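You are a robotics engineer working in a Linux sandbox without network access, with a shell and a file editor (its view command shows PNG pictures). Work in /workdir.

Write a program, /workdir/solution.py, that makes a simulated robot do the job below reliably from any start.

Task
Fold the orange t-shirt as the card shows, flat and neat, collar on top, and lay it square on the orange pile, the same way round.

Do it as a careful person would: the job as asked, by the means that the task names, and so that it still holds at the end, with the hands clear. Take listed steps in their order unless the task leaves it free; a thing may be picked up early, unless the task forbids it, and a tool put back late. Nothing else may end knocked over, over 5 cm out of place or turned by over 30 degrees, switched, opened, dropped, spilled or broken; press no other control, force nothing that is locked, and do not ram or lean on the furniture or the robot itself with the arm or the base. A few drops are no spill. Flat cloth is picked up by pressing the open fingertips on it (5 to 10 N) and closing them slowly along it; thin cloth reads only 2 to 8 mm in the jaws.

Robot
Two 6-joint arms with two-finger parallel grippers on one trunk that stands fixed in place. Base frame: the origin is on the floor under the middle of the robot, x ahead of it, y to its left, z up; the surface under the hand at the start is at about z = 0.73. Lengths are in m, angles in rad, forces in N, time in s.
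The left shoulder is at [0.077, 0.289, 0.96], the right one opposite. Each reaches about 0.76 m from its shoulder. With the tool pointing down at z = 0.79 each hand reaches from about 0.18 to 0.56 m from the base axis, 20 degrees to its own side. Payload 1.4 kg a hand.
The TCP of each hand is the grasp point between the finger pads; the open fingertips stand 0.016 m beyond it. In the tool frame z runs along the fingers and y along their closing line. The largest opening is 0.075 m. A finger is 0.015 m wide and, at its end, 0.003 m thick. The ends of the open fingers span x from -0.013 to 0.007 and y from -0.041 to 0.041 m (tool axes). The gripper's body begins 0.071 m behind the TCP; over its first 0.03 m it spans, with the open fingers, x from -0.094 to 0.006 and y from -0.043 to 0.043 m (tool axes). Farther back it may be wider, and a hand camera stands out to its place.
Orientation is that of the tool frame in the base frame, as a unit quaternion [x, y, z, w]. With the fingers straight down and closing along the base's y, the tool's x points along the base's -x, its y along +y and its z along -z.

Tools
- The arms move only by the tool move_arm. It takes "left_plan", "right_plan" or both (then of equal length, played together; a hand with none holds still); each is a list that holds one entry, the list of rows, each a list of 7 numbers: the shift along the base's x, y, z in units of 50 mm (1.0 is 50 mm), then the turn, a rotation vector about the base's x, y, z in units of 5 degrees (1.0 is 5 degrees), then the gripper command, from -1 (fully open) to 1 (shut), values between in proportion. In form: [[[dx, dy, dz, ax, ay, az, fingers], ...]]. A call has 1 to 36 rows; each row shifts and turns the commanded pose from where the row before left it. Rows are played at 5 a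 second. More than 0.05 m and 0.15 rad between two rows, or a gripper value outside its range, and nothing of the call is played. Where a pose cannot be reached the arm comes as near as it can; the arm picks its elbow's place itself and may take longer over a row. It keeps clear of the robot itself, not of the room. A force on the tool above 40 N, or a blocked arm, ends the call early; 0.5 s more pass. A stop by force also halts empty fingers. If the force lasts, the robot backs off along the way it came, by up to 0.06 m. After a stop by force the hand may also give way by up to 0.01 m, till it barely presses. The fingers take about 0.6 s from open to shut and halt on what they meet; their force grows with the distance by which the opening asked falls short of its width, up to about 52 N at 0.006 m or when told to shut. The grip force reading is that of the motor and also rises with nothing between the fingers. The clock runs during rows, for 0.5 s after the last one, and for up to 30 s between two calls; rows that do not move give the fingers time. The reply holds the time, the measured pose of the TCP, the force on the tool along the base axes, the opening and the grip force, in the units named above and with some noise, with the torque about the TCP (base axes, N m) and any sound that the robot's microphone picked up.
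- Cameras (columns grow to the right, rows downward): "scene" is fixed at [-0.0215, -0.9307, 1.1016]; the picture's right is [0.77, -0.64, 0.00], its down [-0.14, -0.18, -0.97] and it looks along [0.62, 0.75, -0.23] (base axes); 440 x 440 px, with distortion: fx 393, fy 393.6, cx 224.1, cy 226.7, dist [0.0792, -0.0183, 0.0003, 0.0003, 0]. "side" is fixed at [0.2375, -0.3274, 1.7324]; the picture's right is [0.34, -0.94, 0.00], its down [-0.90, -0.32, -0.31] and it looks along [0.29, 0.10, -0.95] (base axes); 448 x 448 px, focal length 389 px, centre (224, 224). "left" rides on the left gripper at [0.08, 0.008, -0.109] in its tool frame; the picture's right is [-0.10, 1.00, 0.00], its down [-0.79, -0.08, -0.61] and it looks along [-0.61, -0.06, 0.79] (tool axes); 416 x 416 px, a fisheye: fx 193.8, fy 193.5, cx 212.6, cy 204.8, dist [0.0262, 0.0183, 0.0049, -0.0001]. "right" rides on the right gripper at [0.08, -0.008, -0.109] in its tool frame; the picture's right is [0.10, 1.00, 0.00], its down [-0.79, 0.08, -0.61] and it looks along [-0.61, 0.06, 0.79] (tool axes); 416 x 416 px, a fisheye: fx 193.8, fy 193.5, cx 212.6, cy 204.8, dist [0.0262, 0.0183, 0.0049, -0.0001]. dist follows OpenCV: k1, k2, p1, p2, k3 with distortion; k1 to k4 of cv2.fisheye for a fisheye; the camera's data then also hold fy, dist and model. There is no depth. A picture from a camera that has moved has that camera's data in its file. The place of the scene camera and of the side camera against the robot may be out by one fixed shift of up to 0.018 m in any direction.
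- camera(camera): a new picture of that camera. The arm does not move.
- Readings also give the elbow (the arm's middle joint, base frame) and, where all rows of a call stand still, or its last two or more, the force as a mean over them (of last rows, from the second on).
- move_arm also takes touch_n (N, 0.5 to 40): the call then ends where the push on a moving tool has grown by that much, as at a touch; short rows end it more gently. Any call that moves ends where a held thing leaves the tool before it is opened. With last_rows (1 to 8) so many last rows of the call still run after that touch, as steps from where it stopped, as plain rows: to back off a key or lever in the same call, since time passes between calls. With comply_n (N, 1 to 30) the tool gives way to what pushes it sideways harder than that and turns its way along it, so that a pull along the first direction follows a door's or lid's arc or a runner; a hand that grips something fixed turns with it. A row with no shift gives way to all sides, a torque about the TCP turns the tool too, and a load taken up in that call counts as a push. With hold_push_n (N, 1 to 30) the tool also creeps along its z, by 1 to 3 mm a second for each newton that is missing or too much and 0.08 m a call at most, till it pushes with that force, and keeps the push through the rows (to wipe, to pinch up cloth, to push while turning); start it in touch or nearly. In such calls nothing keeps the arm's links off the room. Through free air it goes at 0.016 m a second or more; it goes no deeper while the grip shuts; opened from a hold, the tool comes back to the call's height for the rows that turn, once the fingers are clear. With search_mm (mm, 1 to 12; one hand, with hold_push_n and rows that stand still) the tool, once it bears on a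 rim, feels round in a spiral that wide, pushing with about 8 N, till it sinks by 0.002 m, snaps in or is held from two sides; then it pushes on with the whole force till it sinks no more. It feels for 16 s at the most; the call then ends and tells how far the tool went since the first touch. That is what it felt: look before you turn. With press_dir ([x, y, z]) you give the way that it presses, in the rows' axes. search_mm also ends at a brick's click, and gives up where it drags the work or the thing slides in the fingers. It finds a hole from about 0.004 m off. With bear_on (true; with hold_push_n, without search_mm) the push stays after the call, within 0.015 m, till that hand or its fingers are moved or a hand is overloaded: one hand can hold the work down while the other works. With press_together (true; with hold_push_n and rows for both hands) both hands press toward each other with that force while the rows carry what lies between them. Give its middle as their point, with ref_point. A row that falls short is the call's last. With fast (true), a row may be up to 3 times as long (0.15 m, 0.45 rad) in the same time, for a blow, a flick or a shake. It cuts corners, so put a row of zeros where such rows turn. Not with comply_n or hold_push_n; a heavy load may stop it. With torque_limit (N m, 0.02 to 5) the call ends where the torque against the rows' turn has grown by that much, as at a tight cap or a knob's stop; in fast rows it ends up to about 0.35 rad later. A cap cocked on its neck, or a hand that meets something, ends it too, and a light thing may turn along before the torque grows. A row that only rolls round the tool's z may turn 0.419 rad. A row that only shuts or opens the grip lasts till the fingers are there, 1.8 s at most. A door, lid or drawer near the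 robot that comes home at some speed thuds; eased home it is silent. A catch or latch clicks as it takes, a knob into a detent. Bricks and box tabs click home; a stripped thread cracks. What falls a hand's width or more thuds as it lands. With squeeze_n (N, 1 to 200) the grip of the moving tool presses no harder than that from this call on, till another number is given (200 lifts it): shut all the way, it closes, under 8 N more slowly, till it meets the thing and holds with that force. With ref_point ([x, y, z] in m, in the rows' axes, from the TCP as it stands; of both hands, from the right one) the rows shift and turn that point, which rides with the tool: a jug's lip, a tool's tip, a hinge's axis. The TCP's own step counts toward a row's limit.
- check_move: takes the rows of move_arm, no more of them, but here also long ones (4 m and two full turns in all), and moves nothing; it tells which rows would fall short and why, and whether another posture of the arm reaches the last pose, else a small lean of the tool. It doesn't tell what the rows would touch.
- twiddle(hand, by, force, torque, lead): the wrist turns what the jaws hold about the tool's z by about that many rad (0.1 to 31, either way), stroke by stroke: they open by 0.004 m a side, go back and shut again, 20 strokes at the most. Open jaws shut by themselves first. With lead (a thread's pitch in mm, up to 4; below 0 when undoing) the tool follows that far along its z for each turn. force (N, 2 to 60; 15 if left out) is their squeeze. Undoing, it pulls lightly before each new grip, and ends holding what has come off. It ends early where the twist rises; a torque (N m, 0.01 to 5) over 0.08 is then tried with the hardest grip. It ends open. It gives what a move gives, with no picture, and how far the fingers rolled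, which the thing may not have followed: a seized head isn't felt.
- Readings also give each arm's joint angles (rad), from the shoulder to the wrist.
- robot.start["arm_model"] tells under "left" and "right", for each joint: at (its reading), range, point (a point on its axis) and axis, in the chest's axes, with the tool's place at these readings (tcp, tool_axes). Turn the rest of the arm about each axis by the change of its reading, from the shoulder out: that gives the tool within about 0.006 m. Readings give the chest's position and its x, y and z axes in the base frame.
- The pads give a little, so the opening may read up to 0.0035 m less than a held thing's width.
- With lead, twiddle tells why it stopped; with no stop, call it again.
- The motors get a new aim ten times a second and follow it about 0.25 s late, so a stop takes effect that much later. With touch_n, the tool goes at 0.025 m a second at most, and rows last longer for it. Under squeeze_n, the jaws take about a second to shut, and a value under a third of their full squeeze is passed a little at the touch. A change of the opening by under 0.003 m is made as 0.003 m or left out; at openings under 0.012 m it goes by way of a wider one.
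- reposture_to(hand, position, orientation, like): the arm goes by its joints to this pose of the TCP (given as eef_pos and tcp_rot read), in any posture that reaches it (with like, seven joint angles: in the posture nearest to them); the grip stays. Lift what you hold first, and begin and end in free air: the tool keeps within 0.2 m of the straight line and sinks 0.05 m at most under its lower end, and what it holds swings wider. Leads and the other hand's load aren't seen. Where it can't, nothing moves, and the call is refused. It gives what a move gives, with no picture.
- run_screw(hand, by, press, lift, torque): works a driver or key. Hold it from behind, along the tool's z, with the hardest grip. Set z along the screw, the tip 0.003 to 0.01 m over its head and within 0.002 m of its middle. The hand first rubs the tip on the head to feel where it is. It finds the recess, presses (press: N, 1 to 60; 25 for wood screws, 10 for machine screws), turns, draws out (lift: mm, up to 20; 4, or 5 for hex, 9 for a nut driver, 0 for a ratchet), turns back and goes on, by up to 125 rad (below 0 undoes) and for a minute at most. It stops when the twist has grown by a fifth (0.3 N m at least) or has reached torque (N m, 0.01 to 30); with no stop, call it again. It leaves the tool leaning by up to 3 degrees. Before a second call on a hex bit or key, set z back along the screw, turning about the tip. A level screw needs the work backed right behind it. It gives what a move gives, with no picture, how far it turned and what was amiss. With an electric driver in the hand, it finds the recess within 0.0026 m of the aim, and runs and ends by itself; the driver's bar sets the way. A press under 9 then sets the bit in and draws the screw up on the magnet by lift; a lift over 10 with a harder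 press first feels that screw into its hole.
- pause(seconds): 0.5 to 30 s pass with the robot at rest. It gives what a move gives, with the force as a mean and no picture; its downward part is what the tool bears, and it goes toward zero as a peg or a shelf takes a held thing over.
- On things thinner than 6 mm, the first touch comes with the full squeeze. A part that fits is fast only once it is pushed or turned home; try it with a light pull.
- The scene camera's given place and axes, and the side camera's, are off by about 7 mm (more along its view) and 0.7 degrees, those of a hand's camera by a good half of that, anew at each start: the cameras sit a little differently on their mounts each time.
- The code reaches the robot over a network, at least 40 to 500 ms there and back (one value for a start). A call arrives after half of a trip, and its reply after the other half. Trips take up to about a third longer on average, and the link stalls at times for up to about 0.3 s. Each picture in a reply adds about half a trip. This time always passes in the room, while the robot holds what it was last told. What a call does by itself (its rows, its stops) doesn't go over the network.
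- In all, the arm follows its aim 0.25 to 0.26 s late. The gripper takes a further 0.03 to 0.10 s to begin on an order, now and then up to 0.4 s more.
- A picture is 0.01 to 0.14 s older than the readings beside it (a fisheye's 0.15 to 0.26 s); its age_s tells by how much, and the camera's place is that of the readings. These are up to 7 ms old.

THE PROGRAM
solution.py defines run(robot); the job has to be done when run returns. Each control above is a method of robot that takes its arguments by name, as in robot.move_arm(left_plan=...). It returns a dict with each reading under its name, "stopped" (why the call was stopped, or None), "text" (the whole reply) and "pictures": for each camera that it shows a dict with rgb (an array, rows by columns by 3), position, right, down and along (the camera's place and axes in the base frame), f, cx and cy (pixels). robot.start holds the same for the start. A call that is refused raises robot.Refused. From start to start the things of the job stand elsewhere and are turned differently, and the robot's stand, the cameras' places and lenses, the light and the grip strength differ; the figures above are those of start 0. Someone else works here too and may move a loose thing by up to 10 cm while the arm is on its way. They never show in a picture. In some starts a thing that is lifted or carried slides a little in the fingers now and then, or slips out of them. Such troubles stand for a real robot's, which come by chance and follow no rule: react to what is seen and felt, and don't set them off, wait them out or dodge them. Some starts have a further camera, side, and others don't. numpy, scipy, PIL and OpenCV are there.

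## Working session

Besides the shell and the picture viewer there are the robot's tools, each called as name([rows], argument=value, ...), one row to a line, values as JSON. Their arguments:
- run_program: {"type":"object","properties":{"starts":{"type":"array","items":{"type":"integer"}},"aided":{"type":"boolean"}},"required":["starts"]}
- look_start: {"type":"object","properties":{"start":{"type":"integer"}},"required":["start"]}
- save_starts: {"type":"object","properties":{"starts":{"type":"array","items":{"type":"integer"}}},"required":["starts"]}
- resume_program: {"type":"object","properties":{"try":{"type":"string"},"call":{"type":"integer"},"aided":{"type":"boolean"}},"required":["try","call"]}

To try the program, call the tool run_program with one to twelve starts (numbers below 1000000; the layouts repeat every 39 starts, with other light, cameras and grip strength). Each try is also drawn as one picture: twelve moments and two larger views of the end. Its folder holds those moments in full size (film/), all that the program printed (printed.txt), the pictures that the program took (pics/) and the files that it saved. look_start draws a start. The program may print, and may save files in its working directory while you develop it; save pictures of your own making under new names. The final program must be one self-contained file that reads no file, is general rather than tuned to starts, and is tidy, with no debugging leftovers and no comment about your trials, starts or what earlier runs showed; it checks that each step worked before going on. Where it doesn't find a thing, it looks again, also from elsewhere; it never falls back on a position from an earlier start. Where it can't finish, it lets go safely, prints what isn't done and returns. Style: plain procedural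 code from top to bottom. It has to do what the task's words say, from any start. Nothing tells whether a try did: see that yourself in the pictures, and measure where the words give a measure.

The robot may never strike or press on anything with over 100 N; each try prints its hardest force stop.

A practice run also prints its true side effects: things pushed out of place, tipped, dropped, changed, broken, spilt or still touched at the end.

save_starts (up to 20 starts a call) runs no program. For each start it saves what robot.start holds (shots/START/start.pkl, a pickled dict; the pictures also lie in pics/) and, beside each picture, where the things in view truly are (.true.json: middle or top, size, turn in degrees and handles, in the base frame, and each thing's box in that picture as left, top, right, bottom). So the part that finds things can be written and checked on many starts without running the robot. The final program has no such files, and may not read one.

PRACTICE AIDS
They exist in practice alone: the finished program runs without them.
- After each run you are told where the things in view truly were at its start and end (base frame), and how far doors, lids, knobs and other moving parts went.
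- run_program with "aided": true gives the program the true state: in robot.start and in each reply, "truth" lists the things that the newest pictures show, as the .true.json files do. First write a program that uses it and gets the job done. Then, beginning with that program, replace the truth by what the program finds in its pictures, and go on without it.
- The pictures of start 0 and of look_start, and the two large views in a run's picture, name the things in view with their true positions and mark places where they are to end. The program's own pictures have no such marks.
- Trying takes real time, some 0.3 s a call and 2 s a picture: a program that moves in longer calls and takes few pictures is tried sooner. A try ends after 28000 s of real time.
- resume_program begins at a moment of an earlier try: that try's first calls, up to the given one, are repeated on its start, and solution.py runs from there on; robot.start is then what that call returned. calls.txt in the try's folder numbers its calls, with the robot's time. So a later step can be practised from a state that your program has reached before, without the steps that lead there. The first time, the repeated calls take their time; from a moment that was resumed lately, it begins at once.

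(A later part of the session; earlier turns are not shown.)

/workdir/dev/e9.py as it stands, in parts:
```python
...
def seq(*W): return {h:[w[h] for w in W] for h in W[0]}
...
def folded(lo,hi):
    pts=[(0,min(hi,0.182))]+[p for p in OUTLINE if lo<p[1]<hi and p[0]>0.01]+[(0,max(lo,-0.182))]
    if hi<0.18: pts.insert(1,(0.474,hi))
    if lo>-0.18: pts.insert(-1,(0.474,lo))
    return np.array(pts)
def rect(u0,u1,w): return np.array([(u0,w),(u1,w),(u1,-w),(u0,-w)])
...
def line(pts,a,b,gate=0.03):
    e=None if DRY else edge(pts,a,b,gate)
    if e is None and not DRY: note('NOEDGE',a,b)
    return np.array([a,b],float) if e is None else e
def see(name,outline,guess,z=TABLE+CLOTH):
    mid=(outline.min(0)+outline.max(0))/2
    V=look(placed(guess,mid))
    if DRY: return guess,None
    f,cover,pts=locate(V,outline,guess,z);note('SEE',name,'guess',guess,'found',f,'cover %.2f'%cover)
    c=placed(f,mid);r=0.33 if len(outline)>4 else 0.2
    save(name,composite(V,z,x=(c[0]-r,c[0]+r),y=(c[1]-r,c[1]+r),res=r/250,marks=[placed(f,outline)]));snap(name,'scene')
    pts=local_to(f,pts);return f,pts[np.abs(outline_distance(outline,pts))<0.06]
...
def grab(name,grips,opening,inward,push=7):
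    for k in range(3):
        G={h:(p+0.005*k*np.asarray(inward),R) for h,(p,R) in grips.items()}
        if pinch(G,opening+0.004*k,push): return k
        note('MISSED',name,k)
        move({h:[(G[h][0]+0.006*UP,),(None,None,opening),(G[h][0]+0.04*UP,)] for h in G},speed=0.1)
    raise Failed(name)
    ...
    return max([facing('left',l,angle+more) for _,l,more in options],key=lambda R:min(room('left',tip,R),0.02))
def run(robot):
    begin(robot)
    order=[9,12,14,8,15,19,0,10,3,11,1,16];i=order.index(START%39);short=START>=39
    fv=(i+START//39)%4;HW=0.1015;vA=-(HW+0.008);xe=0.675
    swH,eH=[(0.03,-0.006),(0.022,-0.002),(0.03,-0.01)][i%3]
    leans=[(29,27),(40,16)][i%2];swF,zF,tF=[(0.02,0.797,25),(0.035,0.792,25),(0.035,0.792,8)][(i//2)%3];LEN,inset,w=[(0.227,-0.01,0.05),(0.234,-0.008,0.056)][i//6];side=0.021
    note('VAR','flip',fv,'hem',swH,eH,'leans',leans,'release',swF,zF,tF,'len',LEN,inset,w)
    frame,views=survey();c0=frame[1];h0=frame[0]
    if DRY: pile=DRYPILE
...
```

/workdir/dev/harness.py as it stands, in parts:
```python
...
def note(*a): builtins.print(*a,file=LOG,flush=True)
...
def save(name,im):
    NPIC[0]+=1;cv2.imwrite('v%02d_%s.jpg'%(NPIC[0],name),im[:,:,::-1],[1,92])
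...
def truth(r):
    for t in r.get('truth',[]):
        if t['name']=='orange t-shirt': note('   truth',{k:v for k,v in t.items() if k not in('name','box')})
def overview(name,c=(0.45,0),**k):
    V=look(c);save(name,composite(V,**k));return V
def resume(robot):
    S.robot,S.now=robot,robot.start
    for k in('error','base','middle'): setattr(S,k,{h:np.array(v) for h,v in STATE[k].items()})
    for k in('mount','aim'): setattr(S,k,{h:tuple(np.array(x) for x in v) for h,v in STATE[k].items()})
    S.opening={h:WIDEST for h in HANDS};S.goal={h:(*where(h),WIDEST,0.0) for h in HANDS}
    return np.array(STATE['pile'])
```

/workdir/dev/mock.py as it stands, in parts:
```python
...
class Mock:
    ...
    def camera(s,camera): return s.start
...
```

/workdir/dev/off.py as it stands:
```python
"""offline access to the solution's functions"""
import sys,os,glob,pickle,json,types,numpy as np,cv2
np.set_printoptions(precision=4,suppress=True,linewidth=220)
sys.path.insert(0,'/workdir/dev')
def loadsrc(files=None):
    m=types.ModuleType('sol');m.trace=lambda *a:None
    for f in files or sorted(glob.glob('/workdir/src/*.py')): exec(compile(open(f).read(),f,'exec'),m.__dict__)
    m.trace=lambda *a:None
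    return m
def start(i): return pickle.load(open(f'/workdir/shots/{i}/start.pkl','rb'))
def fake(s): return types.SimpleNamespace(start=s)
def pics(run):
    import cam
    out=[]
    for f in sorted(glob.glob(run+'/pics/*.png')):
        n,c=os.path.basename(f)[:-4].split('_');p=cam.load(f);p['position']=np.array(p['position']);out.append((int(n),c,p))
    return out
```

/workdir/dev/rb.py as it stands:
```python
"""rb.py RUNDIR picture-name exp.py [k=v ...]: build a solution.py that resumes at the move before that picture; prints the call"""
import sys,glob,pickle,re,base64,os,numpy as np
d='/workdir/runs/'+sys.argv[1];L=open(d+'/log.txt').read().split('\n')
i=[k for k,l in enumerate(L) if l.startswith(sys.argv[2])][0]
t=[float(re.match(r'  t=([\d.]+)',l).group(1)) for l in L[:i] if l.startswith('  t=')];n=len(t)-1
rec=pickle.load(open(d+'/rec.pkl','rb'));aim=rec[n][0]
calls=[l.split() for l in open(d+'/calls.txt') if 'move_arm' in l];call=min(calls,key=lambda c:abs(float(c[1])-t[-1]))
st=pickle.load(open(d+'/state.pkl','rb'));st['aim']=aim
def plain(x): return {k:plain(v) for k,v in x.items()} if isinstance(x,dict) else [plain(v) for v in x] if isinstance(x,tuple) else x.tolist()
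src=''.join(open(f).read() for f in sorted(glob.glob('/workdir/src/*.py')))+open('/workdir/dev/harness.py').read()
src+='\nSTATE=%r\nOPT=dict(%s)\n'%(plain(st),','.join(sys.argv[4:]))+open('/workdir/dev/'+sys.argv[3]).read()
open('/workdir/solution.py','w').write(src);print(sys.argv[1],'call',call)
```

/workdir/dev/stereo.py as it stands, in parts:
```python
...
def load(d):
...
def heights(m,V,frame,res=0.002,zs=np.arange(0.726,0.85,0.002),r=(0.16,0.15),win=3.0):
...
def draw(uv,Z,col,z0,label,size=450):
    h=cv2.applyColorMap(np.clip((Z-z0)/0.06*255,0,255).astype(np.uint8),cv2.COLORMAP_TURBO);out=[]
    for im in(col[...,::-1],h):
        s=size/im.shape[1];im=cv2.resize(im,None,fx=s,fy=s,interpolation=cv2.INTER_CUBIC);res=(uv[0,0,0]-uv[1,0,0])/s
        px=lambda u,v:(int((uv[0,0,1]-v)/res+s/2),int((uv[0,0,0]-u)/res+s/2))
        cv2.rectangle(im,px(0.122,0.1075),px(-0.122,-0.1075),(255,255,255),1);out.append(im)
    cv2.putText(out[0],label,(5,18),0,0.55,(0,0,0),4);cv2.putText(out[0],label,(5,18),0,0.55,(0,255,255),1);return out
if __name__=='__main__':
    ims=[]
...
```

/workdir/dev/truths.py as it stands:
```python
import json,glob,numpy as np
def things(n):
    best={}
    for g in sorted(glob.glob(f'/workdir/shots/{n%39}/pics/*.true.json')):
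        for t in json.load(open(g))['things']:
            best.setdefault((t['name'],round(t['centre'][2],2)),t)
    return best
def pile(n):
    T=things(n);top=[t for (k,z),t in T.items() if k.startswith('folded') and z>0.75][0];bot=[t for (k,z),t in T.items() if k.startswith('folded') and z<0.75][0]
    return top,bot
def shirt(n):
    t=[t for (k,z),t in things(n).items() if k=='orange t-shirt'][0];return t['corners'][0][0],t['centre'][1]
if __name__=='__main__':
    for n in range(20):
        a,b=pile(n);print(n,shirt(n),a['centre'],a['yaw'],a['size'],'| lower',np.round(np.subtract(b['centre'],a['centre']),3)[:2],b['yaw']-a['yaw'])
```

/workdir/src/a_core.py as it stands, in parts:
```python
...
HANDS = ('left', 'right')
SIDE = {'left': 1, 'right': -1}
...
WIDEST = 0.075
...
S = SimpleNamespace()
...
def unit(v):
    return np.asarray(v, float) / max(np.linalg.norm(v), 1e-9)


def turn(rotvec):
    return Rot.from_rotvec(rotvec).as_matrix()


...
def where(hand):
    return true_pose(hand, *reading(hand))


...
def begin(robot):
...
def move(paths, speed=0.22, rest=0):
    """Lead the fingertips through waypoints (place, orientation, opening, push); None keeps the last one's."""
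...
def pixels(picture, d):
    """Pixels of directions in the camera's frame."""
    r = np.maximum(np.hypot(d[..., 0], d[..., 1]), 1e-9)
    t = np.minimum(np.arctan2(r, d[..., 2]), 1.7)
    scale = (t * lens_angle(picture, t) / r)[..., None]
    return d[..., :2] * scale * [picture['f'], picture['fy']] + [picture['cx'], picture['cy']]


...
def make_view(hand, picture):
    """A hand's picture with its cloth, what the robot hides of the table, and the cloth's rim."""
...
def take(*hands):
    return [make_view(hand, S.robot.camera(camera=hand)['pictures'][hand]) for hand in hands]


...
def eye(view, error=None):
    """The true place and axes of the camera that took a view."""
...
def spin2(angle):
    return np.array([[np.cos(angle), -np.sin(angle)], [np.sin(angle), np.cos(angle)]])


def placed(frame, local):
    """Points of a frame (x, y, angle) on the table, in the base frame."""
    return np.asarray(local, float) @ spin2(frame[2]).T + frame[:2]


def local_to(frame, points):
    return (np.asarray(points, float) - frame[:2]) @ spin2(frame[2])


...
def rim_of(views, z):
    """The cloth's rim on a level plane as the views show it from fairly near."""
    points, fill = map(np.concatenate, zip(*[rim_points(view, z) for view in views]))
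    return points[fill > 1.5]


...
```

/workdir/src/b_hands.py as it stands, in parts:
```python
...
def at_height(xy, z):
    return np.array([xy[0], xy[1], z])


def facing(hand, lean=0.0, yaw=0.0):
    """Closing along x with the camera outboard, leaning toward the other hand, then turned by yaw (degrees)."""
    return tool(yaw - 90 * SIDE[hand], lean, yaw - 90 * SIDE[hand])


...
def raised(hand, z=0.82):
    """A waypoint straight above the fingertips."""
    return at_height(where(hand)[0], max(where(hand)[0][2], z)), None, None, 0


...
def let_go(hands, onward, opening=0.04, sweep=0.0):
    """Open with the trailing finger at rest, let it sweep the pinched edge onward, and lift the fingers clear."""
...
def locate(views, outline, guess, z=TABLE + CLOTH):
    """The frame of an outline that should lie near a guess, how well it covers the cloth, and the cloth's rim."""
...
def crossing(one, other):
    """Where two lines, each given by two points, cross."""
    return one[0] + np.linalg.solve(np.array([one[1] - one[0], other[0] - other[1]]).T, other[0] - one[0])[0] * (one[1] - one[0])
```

```bash
cd /workdir; python3 - <<'E'
s=open('dev/e9.py').read()
head=s[:s.index('def run(robot)')]
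open('dev/common.py','w').write(head)
E
sed -i "s#+open('/workdir/dev/harness.py').read()#+open('/workdir/dev/harness.py').read()+open('/workdir/dev/common.py').read()#" dev/rb.py
cat > dev/r1.py <<'E'
def close_views(name,c):
    V=[]
    for dx,dy,z in((-0.12,0.10,0.87),(-0.04,0.17,0.86)):
        W={}
        for h,s in SIDE.items():
            tip=np.array([c[0]+dx,c[1]+s*dy,z]);W[h]=[raised(h),(tip,facing(h,20) if dy>0.15 else turn([0,-np.radians(15),0])@facing(h,10,s*40),WIDEST)]
        move(W,rest=3);V+=take(*HANDS)
    save(name,np.hstack([v.picture['rgb'] for v in V]))
def run(robot):
    pile=resume(robot);o=SimpleNamespace(**{**dict(inb=0.017,ten=0.003,wH=0.036,sw=0.03,eH=-0.006,LEN=0.245,mode=0,zE=0.768,lean=33,out=0.002,tine=0,tE=45),**OPT});note('VAR',OPT)
    HW=0.1015;O=folded(-HW,HW);LEN=o.LEN
    V=take(*HANDS);f,cover,pts=locate(V,O,np.array([0.235,where('left')[0][1]-0.19,0]),0.737);pts=local_to(f,pts)
    El,Er,Hm,Nk=line(pts,(0.02,HW),(0.44,HW)),line(pts,(0.02,-HW),(0.44,-HW)),line(pts,(0,-0.08),(0,0.08)),line(pts,(0.485,-0.03),(0.485,0.03),0.02)
    yaw=np.degrees(f[2]);C={'left':crossing(El,Hm),'right':crossing(Er,Hm)};neck=Nk[:,0].mean();wH=o.wH
    out=at_height(spin2(f[2])@[1,0],0)
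    R0={h:facing(h,o.lean,yaw) for h in HANDS}
    k=grab('H',{h:(at_height(placed(f,C[h]+[o.out+wH/2,-s*o.inb]),0.736),R0[h]) for h,s in SIDE.items()},wH,out,6)
    G={h:local_to(f,where(h)[0][:2]) for h in HANDS};note('G',G,C)
    half=(C['left'][1]-C['right'][1])/2-o.inb+o.ten;v0=(G['left'][1]+G['right'][1])/2;v1=(El[1,1]+Er[1,1])/2
    fold=neck-LEN;off=(C['left'][1]+C['right'][1])/2-v0
    def wp(a,b,k,z,tilt,*r):
        w={}
        for h,s in SIDE.items():
            free=fold-0.007-G[h][0]-wH/2
            w[h]=(at_height(placed(f,[fold+a*free+b,v0+(a+1)/2*(v1-off-v0)+s*half]),z+k*free),turn(np.radians(-tilt)*np.array([0,1,0]))@R0[h],*r)
        return w
    def both(name):
        V=take(*HANDS);r=S.robot.camera(camera='scene');save(name,np.hstack([v.picture['rgb'] for v in V]+[cv2.resize(r['pictures']['scene']['rgb'][100:330,100:330],(416,416))]*2));truth(r)
    both('held')
    move(seq(wp(-0.93,-0.015,0.12,0.745,0,0,0),wp(-0.5,-0.005,0.55,0.74,0),wp(-0.05,0,1,0.731,3),wp(0.1,0,1,0.731,6),wp(0.55,0,0.55,0.745,22),wp(1,o.eH,0,o.zE,o.tE)),speed=0.17,rest=1)
    both('laid')
    let_go(HANDS,out,0.04,o.sw)
    c=placed(f,[neck-0.04,v1]);close_views('close',c)
    O=rect(0,LEN+0.009,HW+0.002);see('packet',O,np.r_[placed(f,[fold,v1]),f[2]],0.741)
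E
python3 dev/rb.py 014_start16 'SEE strip' r1.py inb=0.022 ten=0.005
```

```text
014_start16 call ['66', '126.6', 's', 'move_arm']
```

resume_program(try="014_start16", call=66, aided=true)

```text
start 16: the program ran to its end; ended at 163 s after 25 calls; force stops 0; side effects: none; picture: runs/016_start16/film.png
truly, at the start (base frame, m): orange t-shirt middle [0.484, -0.05, 0.732], its own corners (two of the hem, then the upper outer ends) [[0.224, 0.132, 0.732], [0.224, -0.232, 0.733], [0.611, -0.325, 0.733], [0.611, 0.224, 0.733]], the middle of its top edge [0.708, -0.05, 0.732], 100% lying open; folded orange t-shirt middle [0.37, -0.428, 0.761], turned -91.0 degrees; folded orange t-shirt middle [0.367, -0.426, 0.74], turned -93.0 degrees
truly, at the end (base frame, m): orange t-shirt middle [0.598, -0.007, 0.742], its own corners (two of the hem, then the upper outer ends) [[0.692, -0.042, 0.748], [0.689, 0.021, 0.748], [0.657, -0.063, 0.735], [0.627, 0.027, 0.741]], the middle of its top edge [0.732, -0.014, 0.732], 29% lying open; folded orange t-shirt middle [0.37, -0.428, 0.761], turned -91.0 degrees; folded orange t-shirt middle [0.367, -0.426, 0.74], turned -93.0 degrees; small green beer bottle middle [0.517, 0.503, 0.8], turned 60.0 degrees; small brown beer bottle middle [0.43, 0.503, 0.8], turned -10.0 degrees; folding card middle [0.773, -0.466, 0.863], turned -87.0 degrees; small green beer bottle middle [0.517, 0.589, 0.8], turned 20.0 degrees
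```

```bash
cd /workdir; cat > dev/stack.py <<'E'
import sys,glob,cv2,numpy as np
fs=[f for a in sys.argv[1:] for f in sorted(glob.glob(a))];ims=[cv2.imread(f) for f in fs];W=max(i.shape[1] for i in ims)
rows=[];cur=[]
for i in ims:
    if cur and sum(c.shape[1] for c in cur)+i.shape[1]>W: rows.append(cur);cur=[]
    cur.append(i)
rows.append(cur);out=[]
for r in rows:
    c=np.zeros((max(i.shape[0] for i in r),W,3),np.uint8);x=0
    for i in r: c[:i.shape[0],x:x+i.shape[1]]=i;x+=i.shape[1]
    out.append(c)
cv2.imwrite('/tmp/s.png',np.vstack(out))
E
python3 dev/stack.py 'runs/016_start16/v0[1-4]*'; cut -c1-220 runs/016_start16/log.txt | grep -v truth
```

```text
VAR {'inb': 0.022, 'ten': 0.005}
  t=131.3 w=386 l [0.2649 0.0591 0.7466] err[-2  2 -2] F[0 0 3] w0.0360 r [ 0.2522 -0.0958  0.7451] err[-3 -2 -4] F[0 0 3] w0.0360 
  t=132.6 w=390 r [ 0.2539 -0.0955  0.7459] err[-2 -2 -3] F[ 0  0 -3] w0.0360 
  t=134.4 w=399 l [0.2631 0.0591 0.7325] err[-4  2 -3] F[-2  1 12] w0.0359 r [ 0.2571 -0.0912  0.736 ] err[2 2 0] F[-3 -2 10] w0.0359 
DOWN [('left', [-4.0, 2.0, -3.0]), ('right', [2.0, 2.0, -0.0])]
  t=137.3 w=414 l [0.2689 0.055  0.7331] err[ 2 -2 -3] F[0 1 9] w0.0034 r [ 0.2623 -0.0873  0.7362] err[7 6 0] F[-1 -1 10] w0.0035 
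PINCH [('left', [2.0, -2.0, -3.0], 0.0034, 59.2), ('right', [7.0, 6.0, 0.0], 0.0035, 55.0)]
  t=139.2 w=424 l [0.2707 0.0549 0.7508] err[2 0 0] F[ 0  1 -3] w0.0033 r [ 0.2631 -0.0849  0.7543] err[1 2 0] F[ 1  0 -3] w0.0035 
HELD [('left', 0.0033, 59.4), ('right', 0.0035, 54.9)]
G {'left': array([0.0373, 0.071 ]), 'right': array([ 0.0303, -0.0689])} {'left': array([0.0134, 0.095 ]), 'right': array([ 0.0028, -0.0994])}
  t=145.4 w=465 l [0.6343 0.0687 0.7609] err[-8 -2 -7] F[ 0 -1  2] w0.0032 r [ 0.642  -0.084   0.7643] err[-7  5 -4] F[0 0 2] w0.0035 
  t=149.6 w=491 l [0.6892 0.0724 0.8393] err[ 3  2 -3] F[-1  0 -2] w0.0404 r [ 0.6968 -0.0914  0.8391] err[ 4 -2 -3] F[-1 -1 -1] w0.0405 
  t=153.1 w=493 l [0.5552 0.0889 0.8742] err[-1  2  4] F[-6  4  0] w0.0750 r [ 0.5551 -0.1159  0.8694] err[-2 -3 -1] F[-7 -4 -1] w0.0750 
  t=157.1 w=499 l [0.6393 0.1609 0.8577] err[ 3  4 -2] F[-6  1 -1] w0.0750 r [ 0.6392 -0.1838  0.8621] err[ 2 -1  2] F[-6 -1 -1] w0.0750 
  t=160.8 w=506 l [0.4999 0.1774 0.9697] err[0 0 0] F[ 0  0 -2] w0.0750 r [ 0.4955 -0.2026  0.9646] err[-4  0 -5] F[ 3 -1  1] w0.0750 
SEE packet guess [ 0.4717 -0.0117 -0.0048] found [ 0.4841 -0.0099 -0.0064] cover 0.89
```

View /tmp/s.png

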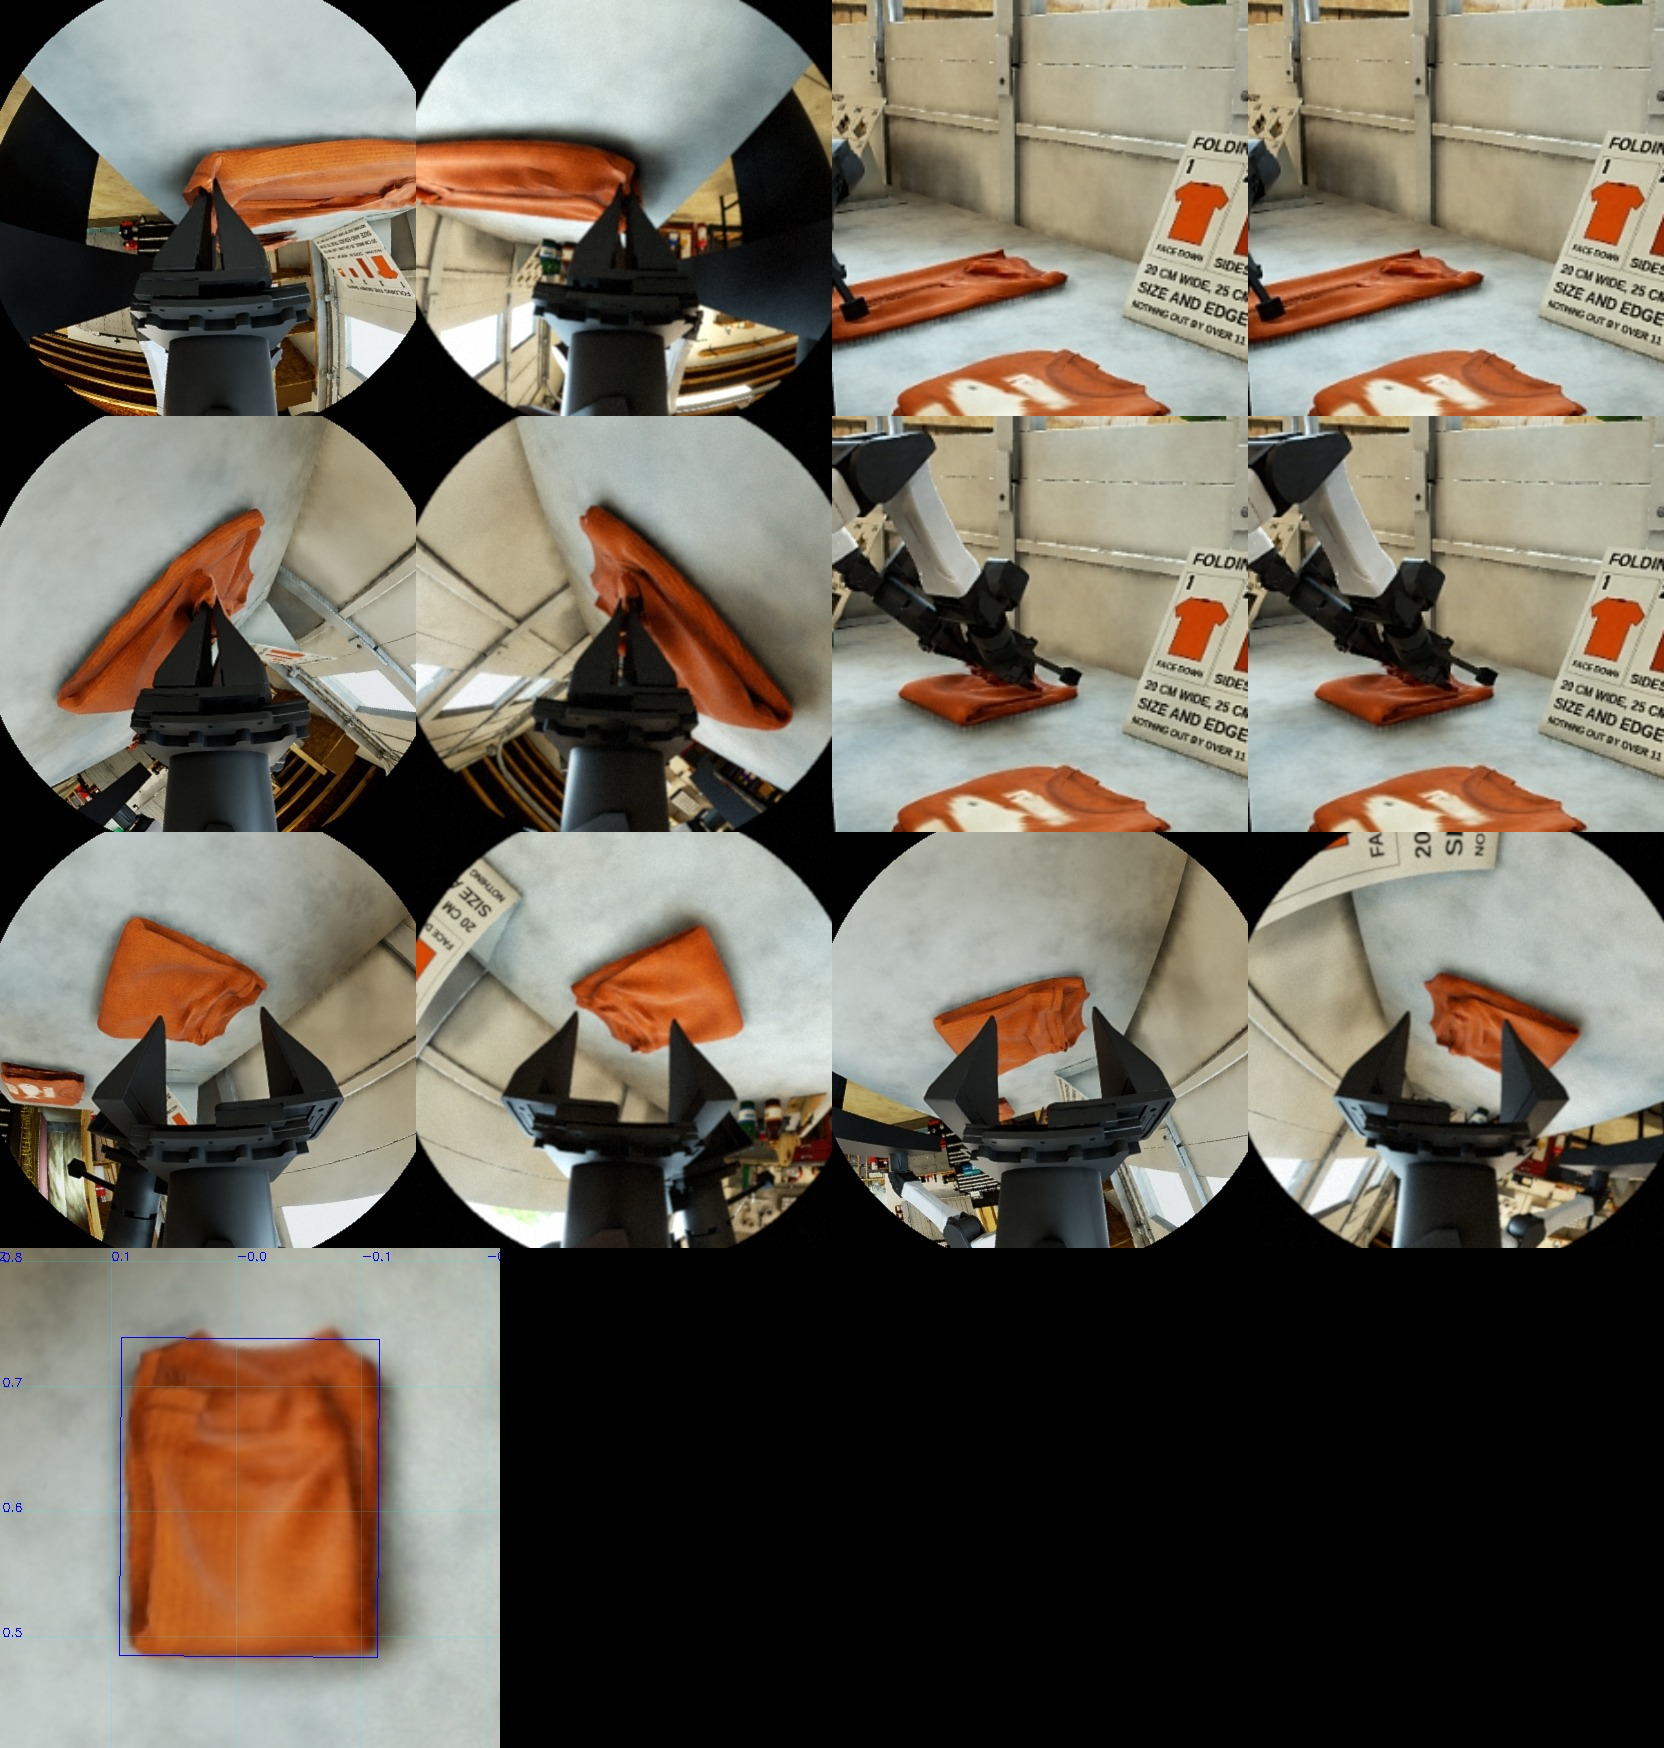

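```bash
cd /workdir; python3 - <<'E'
s=open('dev/r1.py').read()
s=s.replace("""    save(name,np.hstack([v.picture['rgb'] for v in V]))
""","""    return V
def keep(name,V,frame,z0):
    pickle.dump({'views':[(v.hand,v.picture) for v in V],'frame':frame,'z0':z0,'S':{k:getattr(S,k) for k in('error','mount','base','middle')}},open('st_%s.pkl'%name,'wb'))
""").replace("close_views('close',c)","keep('hem',close_views('close',c),np.r_[placed(f,[neck-0.11,v1]),f[2]],0.73)").replace("((-0.12,0.10,0.87),(-0.04,0.17,0.86))","((-0.12,0.10,0.87),(-0.02,0.10,0.86),(-0.02,0.10,0.93))").replace("    both('held')\n","").replace("    both('laid')\n","")
open('dev/r1.py','w').write(s)
E
cat > dev/st.py <<'E'
"""st.py size files... : stereo of kept sets"""
import sys;sys.path.insert(0,'/workdir/dev')
from stereo import *
from multiprocessing import Pool
def one(f):
    k=pickle.load(open(f,'rb'));m=loadsrc();m.begin(fake(start(0)))
    for a,b in k['S'].items(): setattr(m.S,a,b)
    V=[m.make_view(c,p) for c,p in k['views']]
    return np.vstack(draw(*heights(m,V,k['frame'],res=0.0016,win=3.5),k['z0'],f.split('/')[-2].replace('start','')+' '+f.split('st_')[-1][:-4],int(sys.argv[1])))
if __name__=='__main__':
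    R=Pool(2).map(one,sys.argv[2:]);c=min(len(R),1800//int(sys.argv[1]));R+=[R[0]*0]*(-len(R)%c)
    cv2.imwrite('/tmp/s.png',np.vstack([np.hstack(R[i:i+c]) for i in range(0,len(R),c)]))
E
python3 dev/rb.py 014_start16 'SEE strip' r1.py inb=0.011 ten=0.005 LEN=0.237 eH=-0.01
```

```text
014_start16 call ['66', '126.6', 's', 'move_arm']
```

resume_program(try="014_start16", call=66, aided=true)

```text
start 16: the program ran to its end; ended at 168 s after 22 calls; force stops 0; side effects: none; picture: runs/017_start16/film.png
truly, at the start (base frame, m): orange t-shirt middle [0.484, -0.05, 0.732], its own corners (two of the hem, then the upper outer ends) [[0.224, 0.132, 0.732], [0.224, -0.232, 0.733], [0.611, -0.325, 0.733], [0.611, 0.224, 0.733]], the middle of its top edge [0.708, -0.05, 0.732], 100% lying open; folded orange t-shirt middle [0.37, -0.428, 0.761], turned -91.0 degrees; folded orange t-shirt middle [0.367, -0.426, 0.74], turned -93.0 degrees
truly, at the end (base frame, m): orange t-shirt middle [0.603, -0.003, 0.742], its own corners (two of the hem, then the upper outer ends) [[0.715, -0.044, 0.737], [0.677, 0.015, 0.762], [0.651, -0.057, 0.736], [0.618, 0.032, 0.746]], the middle of its top edge [0.727, -0.009, 0.732], 27% lying open; folded orange t-shirt middle [0.37, -0.428, 0.761], turned -91.0 degrees; folded orange t-shirt middle [0.367, -0.426, 0.74], turned -93.0 degrees; small green beer bottle middle [0.517, 0.503, 0.8], turned 60.0 degrees; small brown beer bottle middle [0.43, 0.503, 0.8], turned -10.0 degrees; folding card middle [0.773, -0.466, 0.863], turned -87.0 degrees; small green beer bottle middle [0.517, 0.589, 0.8], turned 20.0 degrees
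```

```bash
cd /workdir; python3 dev/rb.py 014_start16 'SEE strip' r1.py inb=0.011 ten=0.005 LEN=0.237 eH=-0.01 wH=0.03 out=-0.003 sw=0.025
```

```text
014_start16 call ['66', '126.6', 's', 'move_arm']
```

resume_program(try="014_start16", call=66, aided=true)

```text
start 16: the program ran to its end; ended at 163 s after 22 calls; force stops 0; side effects: none; picture: runs/018_start16/film.png
truly, at the start (base frame, m): orange t-shirt middle [0.484, -0.05, 0.732], its own corners (two of the hem, then the upper outer ends) [[0.224, 0.132, 0.732], [0.224, -0.232, 0.733], [0.611, -0.325, 0.733], [0.611, 0.224, 0.733]], the middle of its top edge [0.708, -0.05, 0.732], 100% lying open; folded orange t-shirt middle [0.37, -0.428, 0.761], turned -91.0 degrees; folded orange t-shirt middle [0.367, -0.426, 0.74], turned -93.0 degrees
truly, at the end (base frame, m): orange t-shirt middle [0.601, -0.005, 0.742], its own corners (two of the hem, then the upper outer ends) [[0.698, -0.044, 0.742], [0.702, 0.007, 0.744], [0.65, -0.064, 0.735], [0.623, 0.026, 0.747]], the middle of its top edge [0.73, -0.02, 0.732], 28% lying open; folded orange t-shirt middle [0.37, -0.428, 0.761], turned -91.0 degrees; folded orange t-shirt middle [0.367, -0.426, 0.74], turned -93.0 degrees; small green beer bottle middle [0.517, 0.503, 0.8], turned 60.0 degrees; small brown beer bottle middle [0.43, 0.503, 0.8], turned -10.0 degrees; folding card middle [0.773, -0.466, 0.863], turned -87.0 degrees; small green beer bottle middle [0.517, 0.589, 0.8], turned 20.0 degrees
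```

```bash
cd /workdir; python3 dev/st.py 450 runs/01[78]_start16/st_hem.pkl; grep -h -E "^(G|HELD|MISSED|SEE)" runs/01[78]_start16/log.txt
```

```text
HELD [('left', 0.0041, 60.1), ('right', 0.0034, 57.0)]
G {'left': array([0.0296, 0.0855]), 'right': array([ 0.031 , -0.0827])} {'left': array([0.013 , 0.0944]), 'right': array([ 0.0041, -0.0999])}
SEE packet guess [ 0.4796 -0.0114 -0.0059] found [ 0.4959 -0.0072 -0.0188] cover 0.87
HELD [('left', 0.0032, 60.1), ('right', 0.0028, 60.0)]
G {'left': array([0.0264, 0.0809]), 'right': array([ 0.0226, -0.0839])} {'left': array([0.0124, 0.0942]), 'right': array([ 0.0047, -0.1005])}
SEE packet guess [ 0.4795 -0.0111 -0.0066] found [ 0.4907 -0.0037 -0.073 ] cover 0.88
```

View /tmp/s.png

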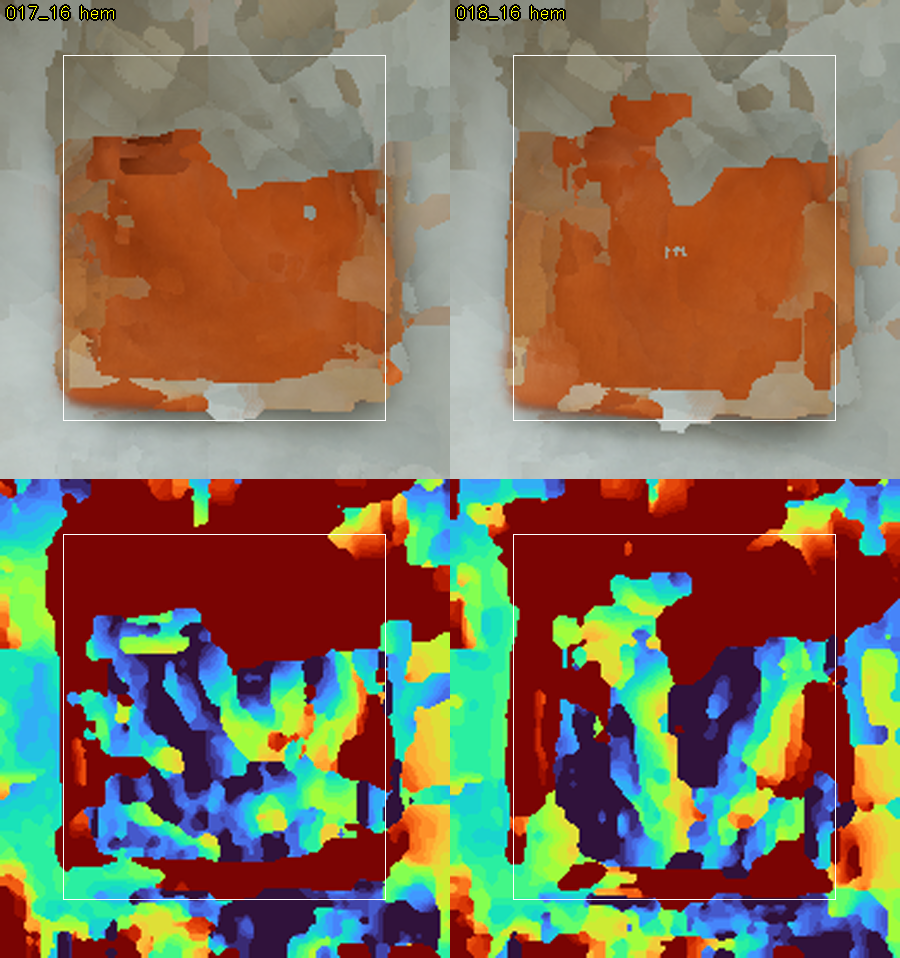

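```bash
cd /workdir; cat > dev/rv.py <<'E'
"""rv.py size views files... : each chosen view as a pinhole picture aimed at the kept frame"""
import sys;sys.path.insert(0,'/workdir/dev')
from off import *
def pin(m,v,c,ahead,size,r=0.16):
    e=m.eye(v)[0];a=m.unit(c-e);u=m.unit(ahead-(ahead@a)*a);l=np.cross(u,a)
    g=np.linspace(r,-r,size);P=c+g[:,None,None]*u+g[None,:,None]*l
    place,axes=m.eye(v);uv=m.pixels(v.picture,(P-place)@axes).astype(np.float32)-0.5
    im=cv2.remap(v.picture['rgb'],uv[...,0],uv[...,1],cv2.INTER_CUBIC)
    L=cv2.cvtColor(im,cv2.COLOR_RGB2LAB);x=L[...,0].astype(float);L[...,0]=np.clip(x+1.0*np.clip(x-cv2.GaussianBlur(x,(0,0),size/50),-14,14),0,255);return cv2.cvtColor(L,cv2.COLOR_LAB2BGR)
size=int(sys.argv[1]);R=[]
for f in sys.argv[3:]:
    k=pickle.load(open(f,'rb'));m=loadsrc();m.begin(fake(start(0)))
    for a,b in k['S'].items(): setattr(m.S,a,b)
    fr=k['frame']
    for i in map(int,sys.argv[2].split(',')):
        im=pin(m,m.make_view(*k['views'][i]),np.r_[fr[:2],k['z0']+0.02],np.r_[np.cos(fr[2]),np.sin(fr[2]),0],size)
        t=f.split('/')[-2].replace('start','')+' '+f.split('st_')[-1][:-4];cv2.putText(im,t,(5,18),0,0.55,(0,0,0),4);cv2.putText(im,t,(5,18),0,0.55,(0,255,255),1);R.append(im)
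c=min(len(R),1800//size);R+=[R[0]*0]*(-len(R)%c);cv2.imwrite('/tmp/s.png',np.vstack([np.hstack(R[i:i+c]) for i in range(0,len(R),c)]))
E
python3 dev/rv.py 420 0,1,2,3 runs/01[78]_start16/st_hem.pkl
```

```text
(no output)
```

View /tmp/s.png

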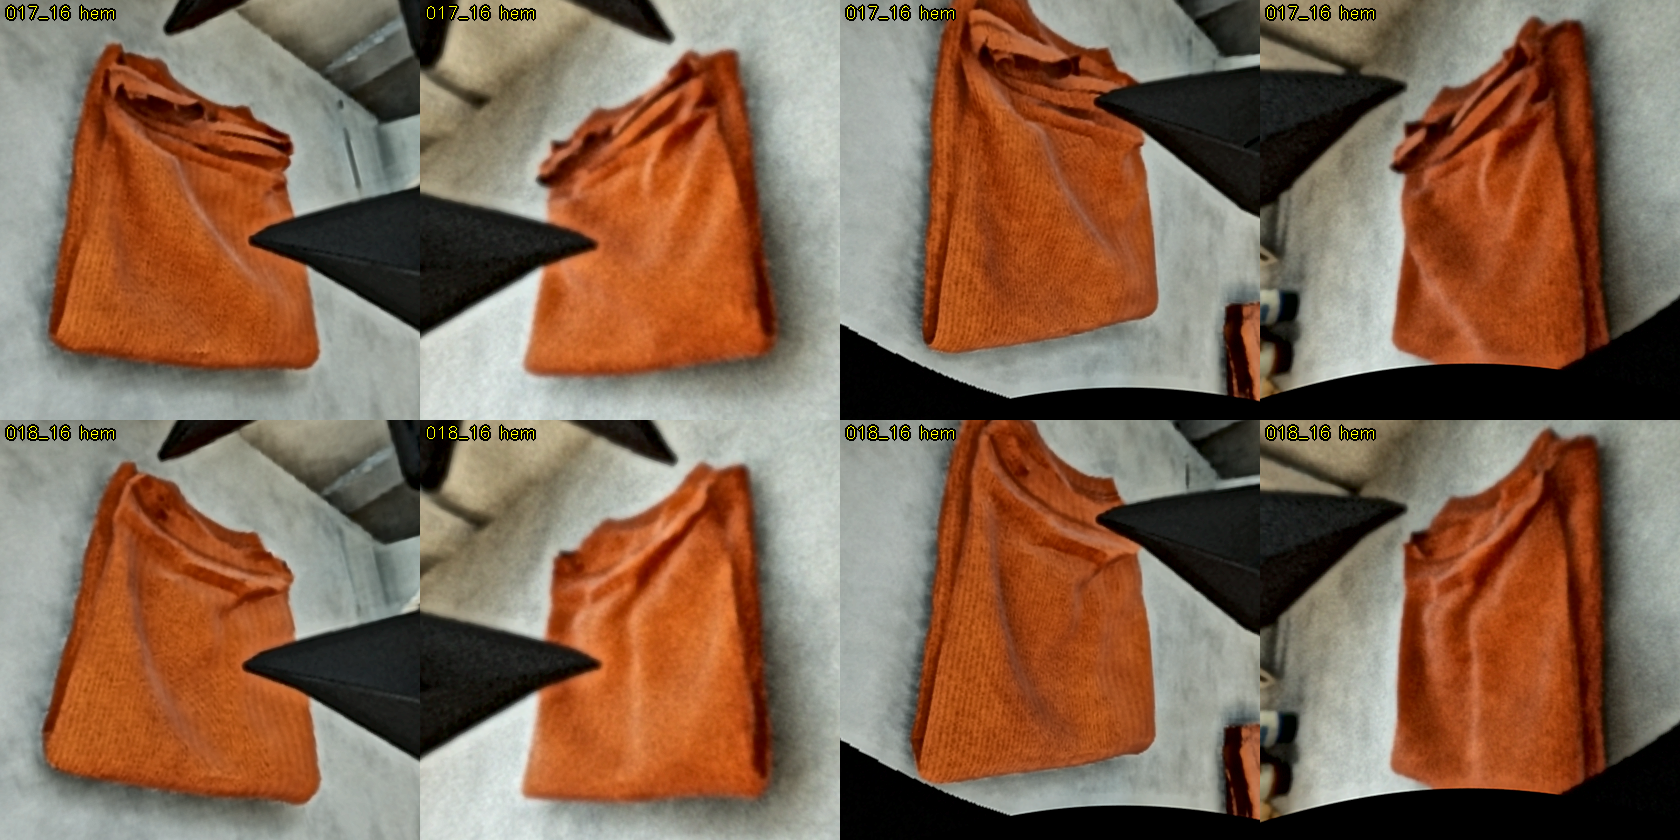

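```bash
cd /workdir; python3 - <<'E'
s=open('dev/r1.py').read()
a=s.index("    move(seq(wp(-0.93");b=s.index("    let_go(HANDS,out")
old=s[a:b]
new='''    if o.mode==0:
    '''+old+'''    else:
        def at(u,z,tilt,*r): return {h:(at_height(placed(f,[u,v0+s*half]),z),turn(np.radians(-tilt)*np.array([0,1,0]))@R0[h],*r) for h,s in SIDE.items()}
        move(seq(at(0.02,0.77,0,0,0),at(0.015,0.9,0),at(-0.02,0.73+o.H,-10)),speed=0.2,rest=1)
        move(seq(at(-0.005,0.73+o.H-0.025,-10),at(0.02,0.73+0.225,-15)),speed=0.15,rest=1)
        V=take(*HANDS);both('hang');p=local_to(f,rim_of(V,0.735));q=p[(np.abs(p[:,1]-v1)<0.03)&(p[:,0]>0.2)&(p[:,0]<0.45),0];note('NECK',len(q),np.percentile(q,[10,50,90]) if len(q) else 0,f)
        free=neck-LEN-0.007-(G['left'][0]+G['right'][0])/2-wH/2;neck=np.median(q);fold=neck-LEN
        move(seq(at(fold+0.1*free,0.731+free,-15),at(fold+0.55*free,0.745+0.55*free,-20),at(fold+free+o.eH,o.zE,o.tE)),speed=0.17,rest=1)
'''
s=s[:a]+new+s[b:]
s=s.replace("tE=45)","tE=45,H=0.28)")
open('dev/r1.py','w').write(s)
E
python3 dev/rb.py 014_start16 'SEE strip' r1.py inb=0.013 ten=0.005 LEN=0.238 eH=-0.004 wH=0.032 out=0 sw=0.02 mode=1 tE=-25 zE=0.757 lean=38
```

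```text
014_start16 call ['66', '126.6', 's', 'move_arm']
```

resume_program(try="014_start16", call=66, aided=true)

```text
start 16: the program ran to its end; ended at 177 s after 29 calls; force stops 0; side effects: none; picture: runs/019_start16/film.png
truly, at the start (base frame, m): orange t-shirt middle [0.484, -0.05, 0.732], its own corners (two of the hem, then the upper outer ends) [[0.224, 0.132, 0.732], [0.224, -0.232, 0.733], [0.611, -0.325, 0.733], [0.611, 0.224, 0.733]], the middle of its top edge [0.708, -0.05, 0.732], 100% lying open; folded orange t-shirt middle [0.37, -0.428, 0.761], turned -91.0 degrees; folded orange t-shirt middle [0.367, -0.426, 0.74], turned -93.0 degrees
truly, at the end (base frame, m): orange t-shirt middle [0.356, -0.006, 0.743], its own corners (two of the hem, then the upper outer ends) [[0.472, -0.043, 0.737], [0.467, 0.028, 0.748], [0.405, -0.054, 0.736], [0.367, 0.036, 0.747]], the middle of its top edge [0.478, -0.001, 0.732], 27% lying open; folded orange t-shirt middle [0.37, -0.428, 0.761], turned -91.0 degrees; folded orange t-shirt middle [0.367, -0.426, 0.74], turned -93.0 degrees; small brown beer bottle middle [0.43, 0.503, 0.8], turned -10.0 degrees; small green beer bottle middle [0.517, 0.503, 0.8], turned 60.0 degrees
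```

```bash
cd /workdir; python3 dev/rv.py 416 0,1,2,3 runs/019_start16/st_hem.pkl; cp /tmp/s.png /tmp/b.png; python3 dev/stack.py /tmp/b.png 'runs/019_start16/v0[12]*'; cut -c1-220 runs/019_start16/log.txt | tail -n +7
```

```text
PINCH [('left', [-2.0, 1.0, -5.0], 0.0052, 6.4), ('right', [5.0, 5.0, -1.0], 0.0054, 7.4)]
  t=148.6 w=100 l [0.2628 0.0665 0.7498] err[ 3 -1  1] F[ 1  1 -2] w0.0031 r [ 0.2591 -0.0962  0.753 ] err[1 2 0] F[ 0 -1 -3] w0.0032 
HELD [('left', 0.0031, 59.9), ('right', 0.0032, 59.6)]
G {'left': array([0.0293, 0.0822]), 'right': array([ 0.0266, -0.0805])} {'left': array([0.0129, 0.0945]), 'right': array([ 0.0038, -0.1001])}
  t=151.3 w=115 l [0.2177 0.073  1.0103] err[ 4 -2  0] F[-1  1 -3] w0.0030 r [ 0.2149 -0.1035  1.014 ] err[2 0 4] F[-1 -2 -2] w0.0032 
  t=153.2 w=126 l [0.253  0.0751 0.9483] err[-1  1 -7] F[-1 -1  0] w0.0029 r [ 0.2566 -0.1016  0.9511] err[ 4  3 -4] F[-3  0 -1] w0.0032 
   truth {'centre': [0.31, -0.004, 0.785], 'corners': [[0.242, -0.098, 0.746], [0.462, -0.092, 0.739], [0.463, 0.095, 0.738], [0.247, 0.1, 0.758]], 'top_z': 0.973, 'own_corners': [[0.254, -0.051, 0.968], [0.249, 0.019, 0
NECK 24 [0.2384 0.2418 0.245 ] [ 0.233  -0.0155 -0.0059]
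  t=158.6 w=163 l [0.429  0.0725 0.757 ] err[ 1 -1  0] F[-5  0  1] w0.0028 r [ 0.4338 -0.1028  0.7599] err[7 2 3] F[-6  0  2] w0.0032 
  t=161.0 w=176 l [0.4705 0.0724 0.8093] err[ 4 -1  1] F[ 0  0 -2] w0.0400 r [ 0.465 -0.104  0.809] err[0 1 0] F[6 2 1] w0.0402 
  t=164.3 w=178 l [0.317  0.0857 0.879 ] err[ 2 -3  9] F[ 3 -2  4] w0.0744 r [ 0.31   -0.1161  0.866 ] err[-5 -5 -4] F[ 3  3 -3] w0.0750 
  t=167.7 w=184 l [0.4183 0.0905 0.8603] err[4 2 0] F[-3  3 -1] w0.0745 r [ 0.4123 -0.1162  0.856 ] err[-2 -5 -4] F[-5 -3 -2] w0.0750 
  t=171.0 w=188 l [0.4216 0.0914 0.9351] err[7 2 5] F[ 1  1 -2] w0.0744 r [ 0.4122 -0.1126  0.9306] err[-3 -2  1] F[-2 -2 -2] w0.0750 
  t=174.9 w=193 l [0.3569 0.1805 0.9689] err[-3  1 -1] F[-1 -1 -2] w0.0745 r [ 0.3606 -0.2011  0.97  ] err[ 0 -1  0] F[-1  0 -2] w0.0750 
SEE packet guess [ 0.2368 -0.0099 -0.0059] found [ 0.242  -0.0146  0.0614] cover 0.84
   truth {'centre': [0.356, -0.006, 0.743], 'corners': [[0.256, -0.105, 0.747], [0.474, -0.089, 0.747], [0.464, 0.1, 0.738], [0.248, 0.095, 0.744]], 'top_z': 0.776, 'own_corners': [[0.472, -0.043, 0.737], [0.467, 0.028, 
```

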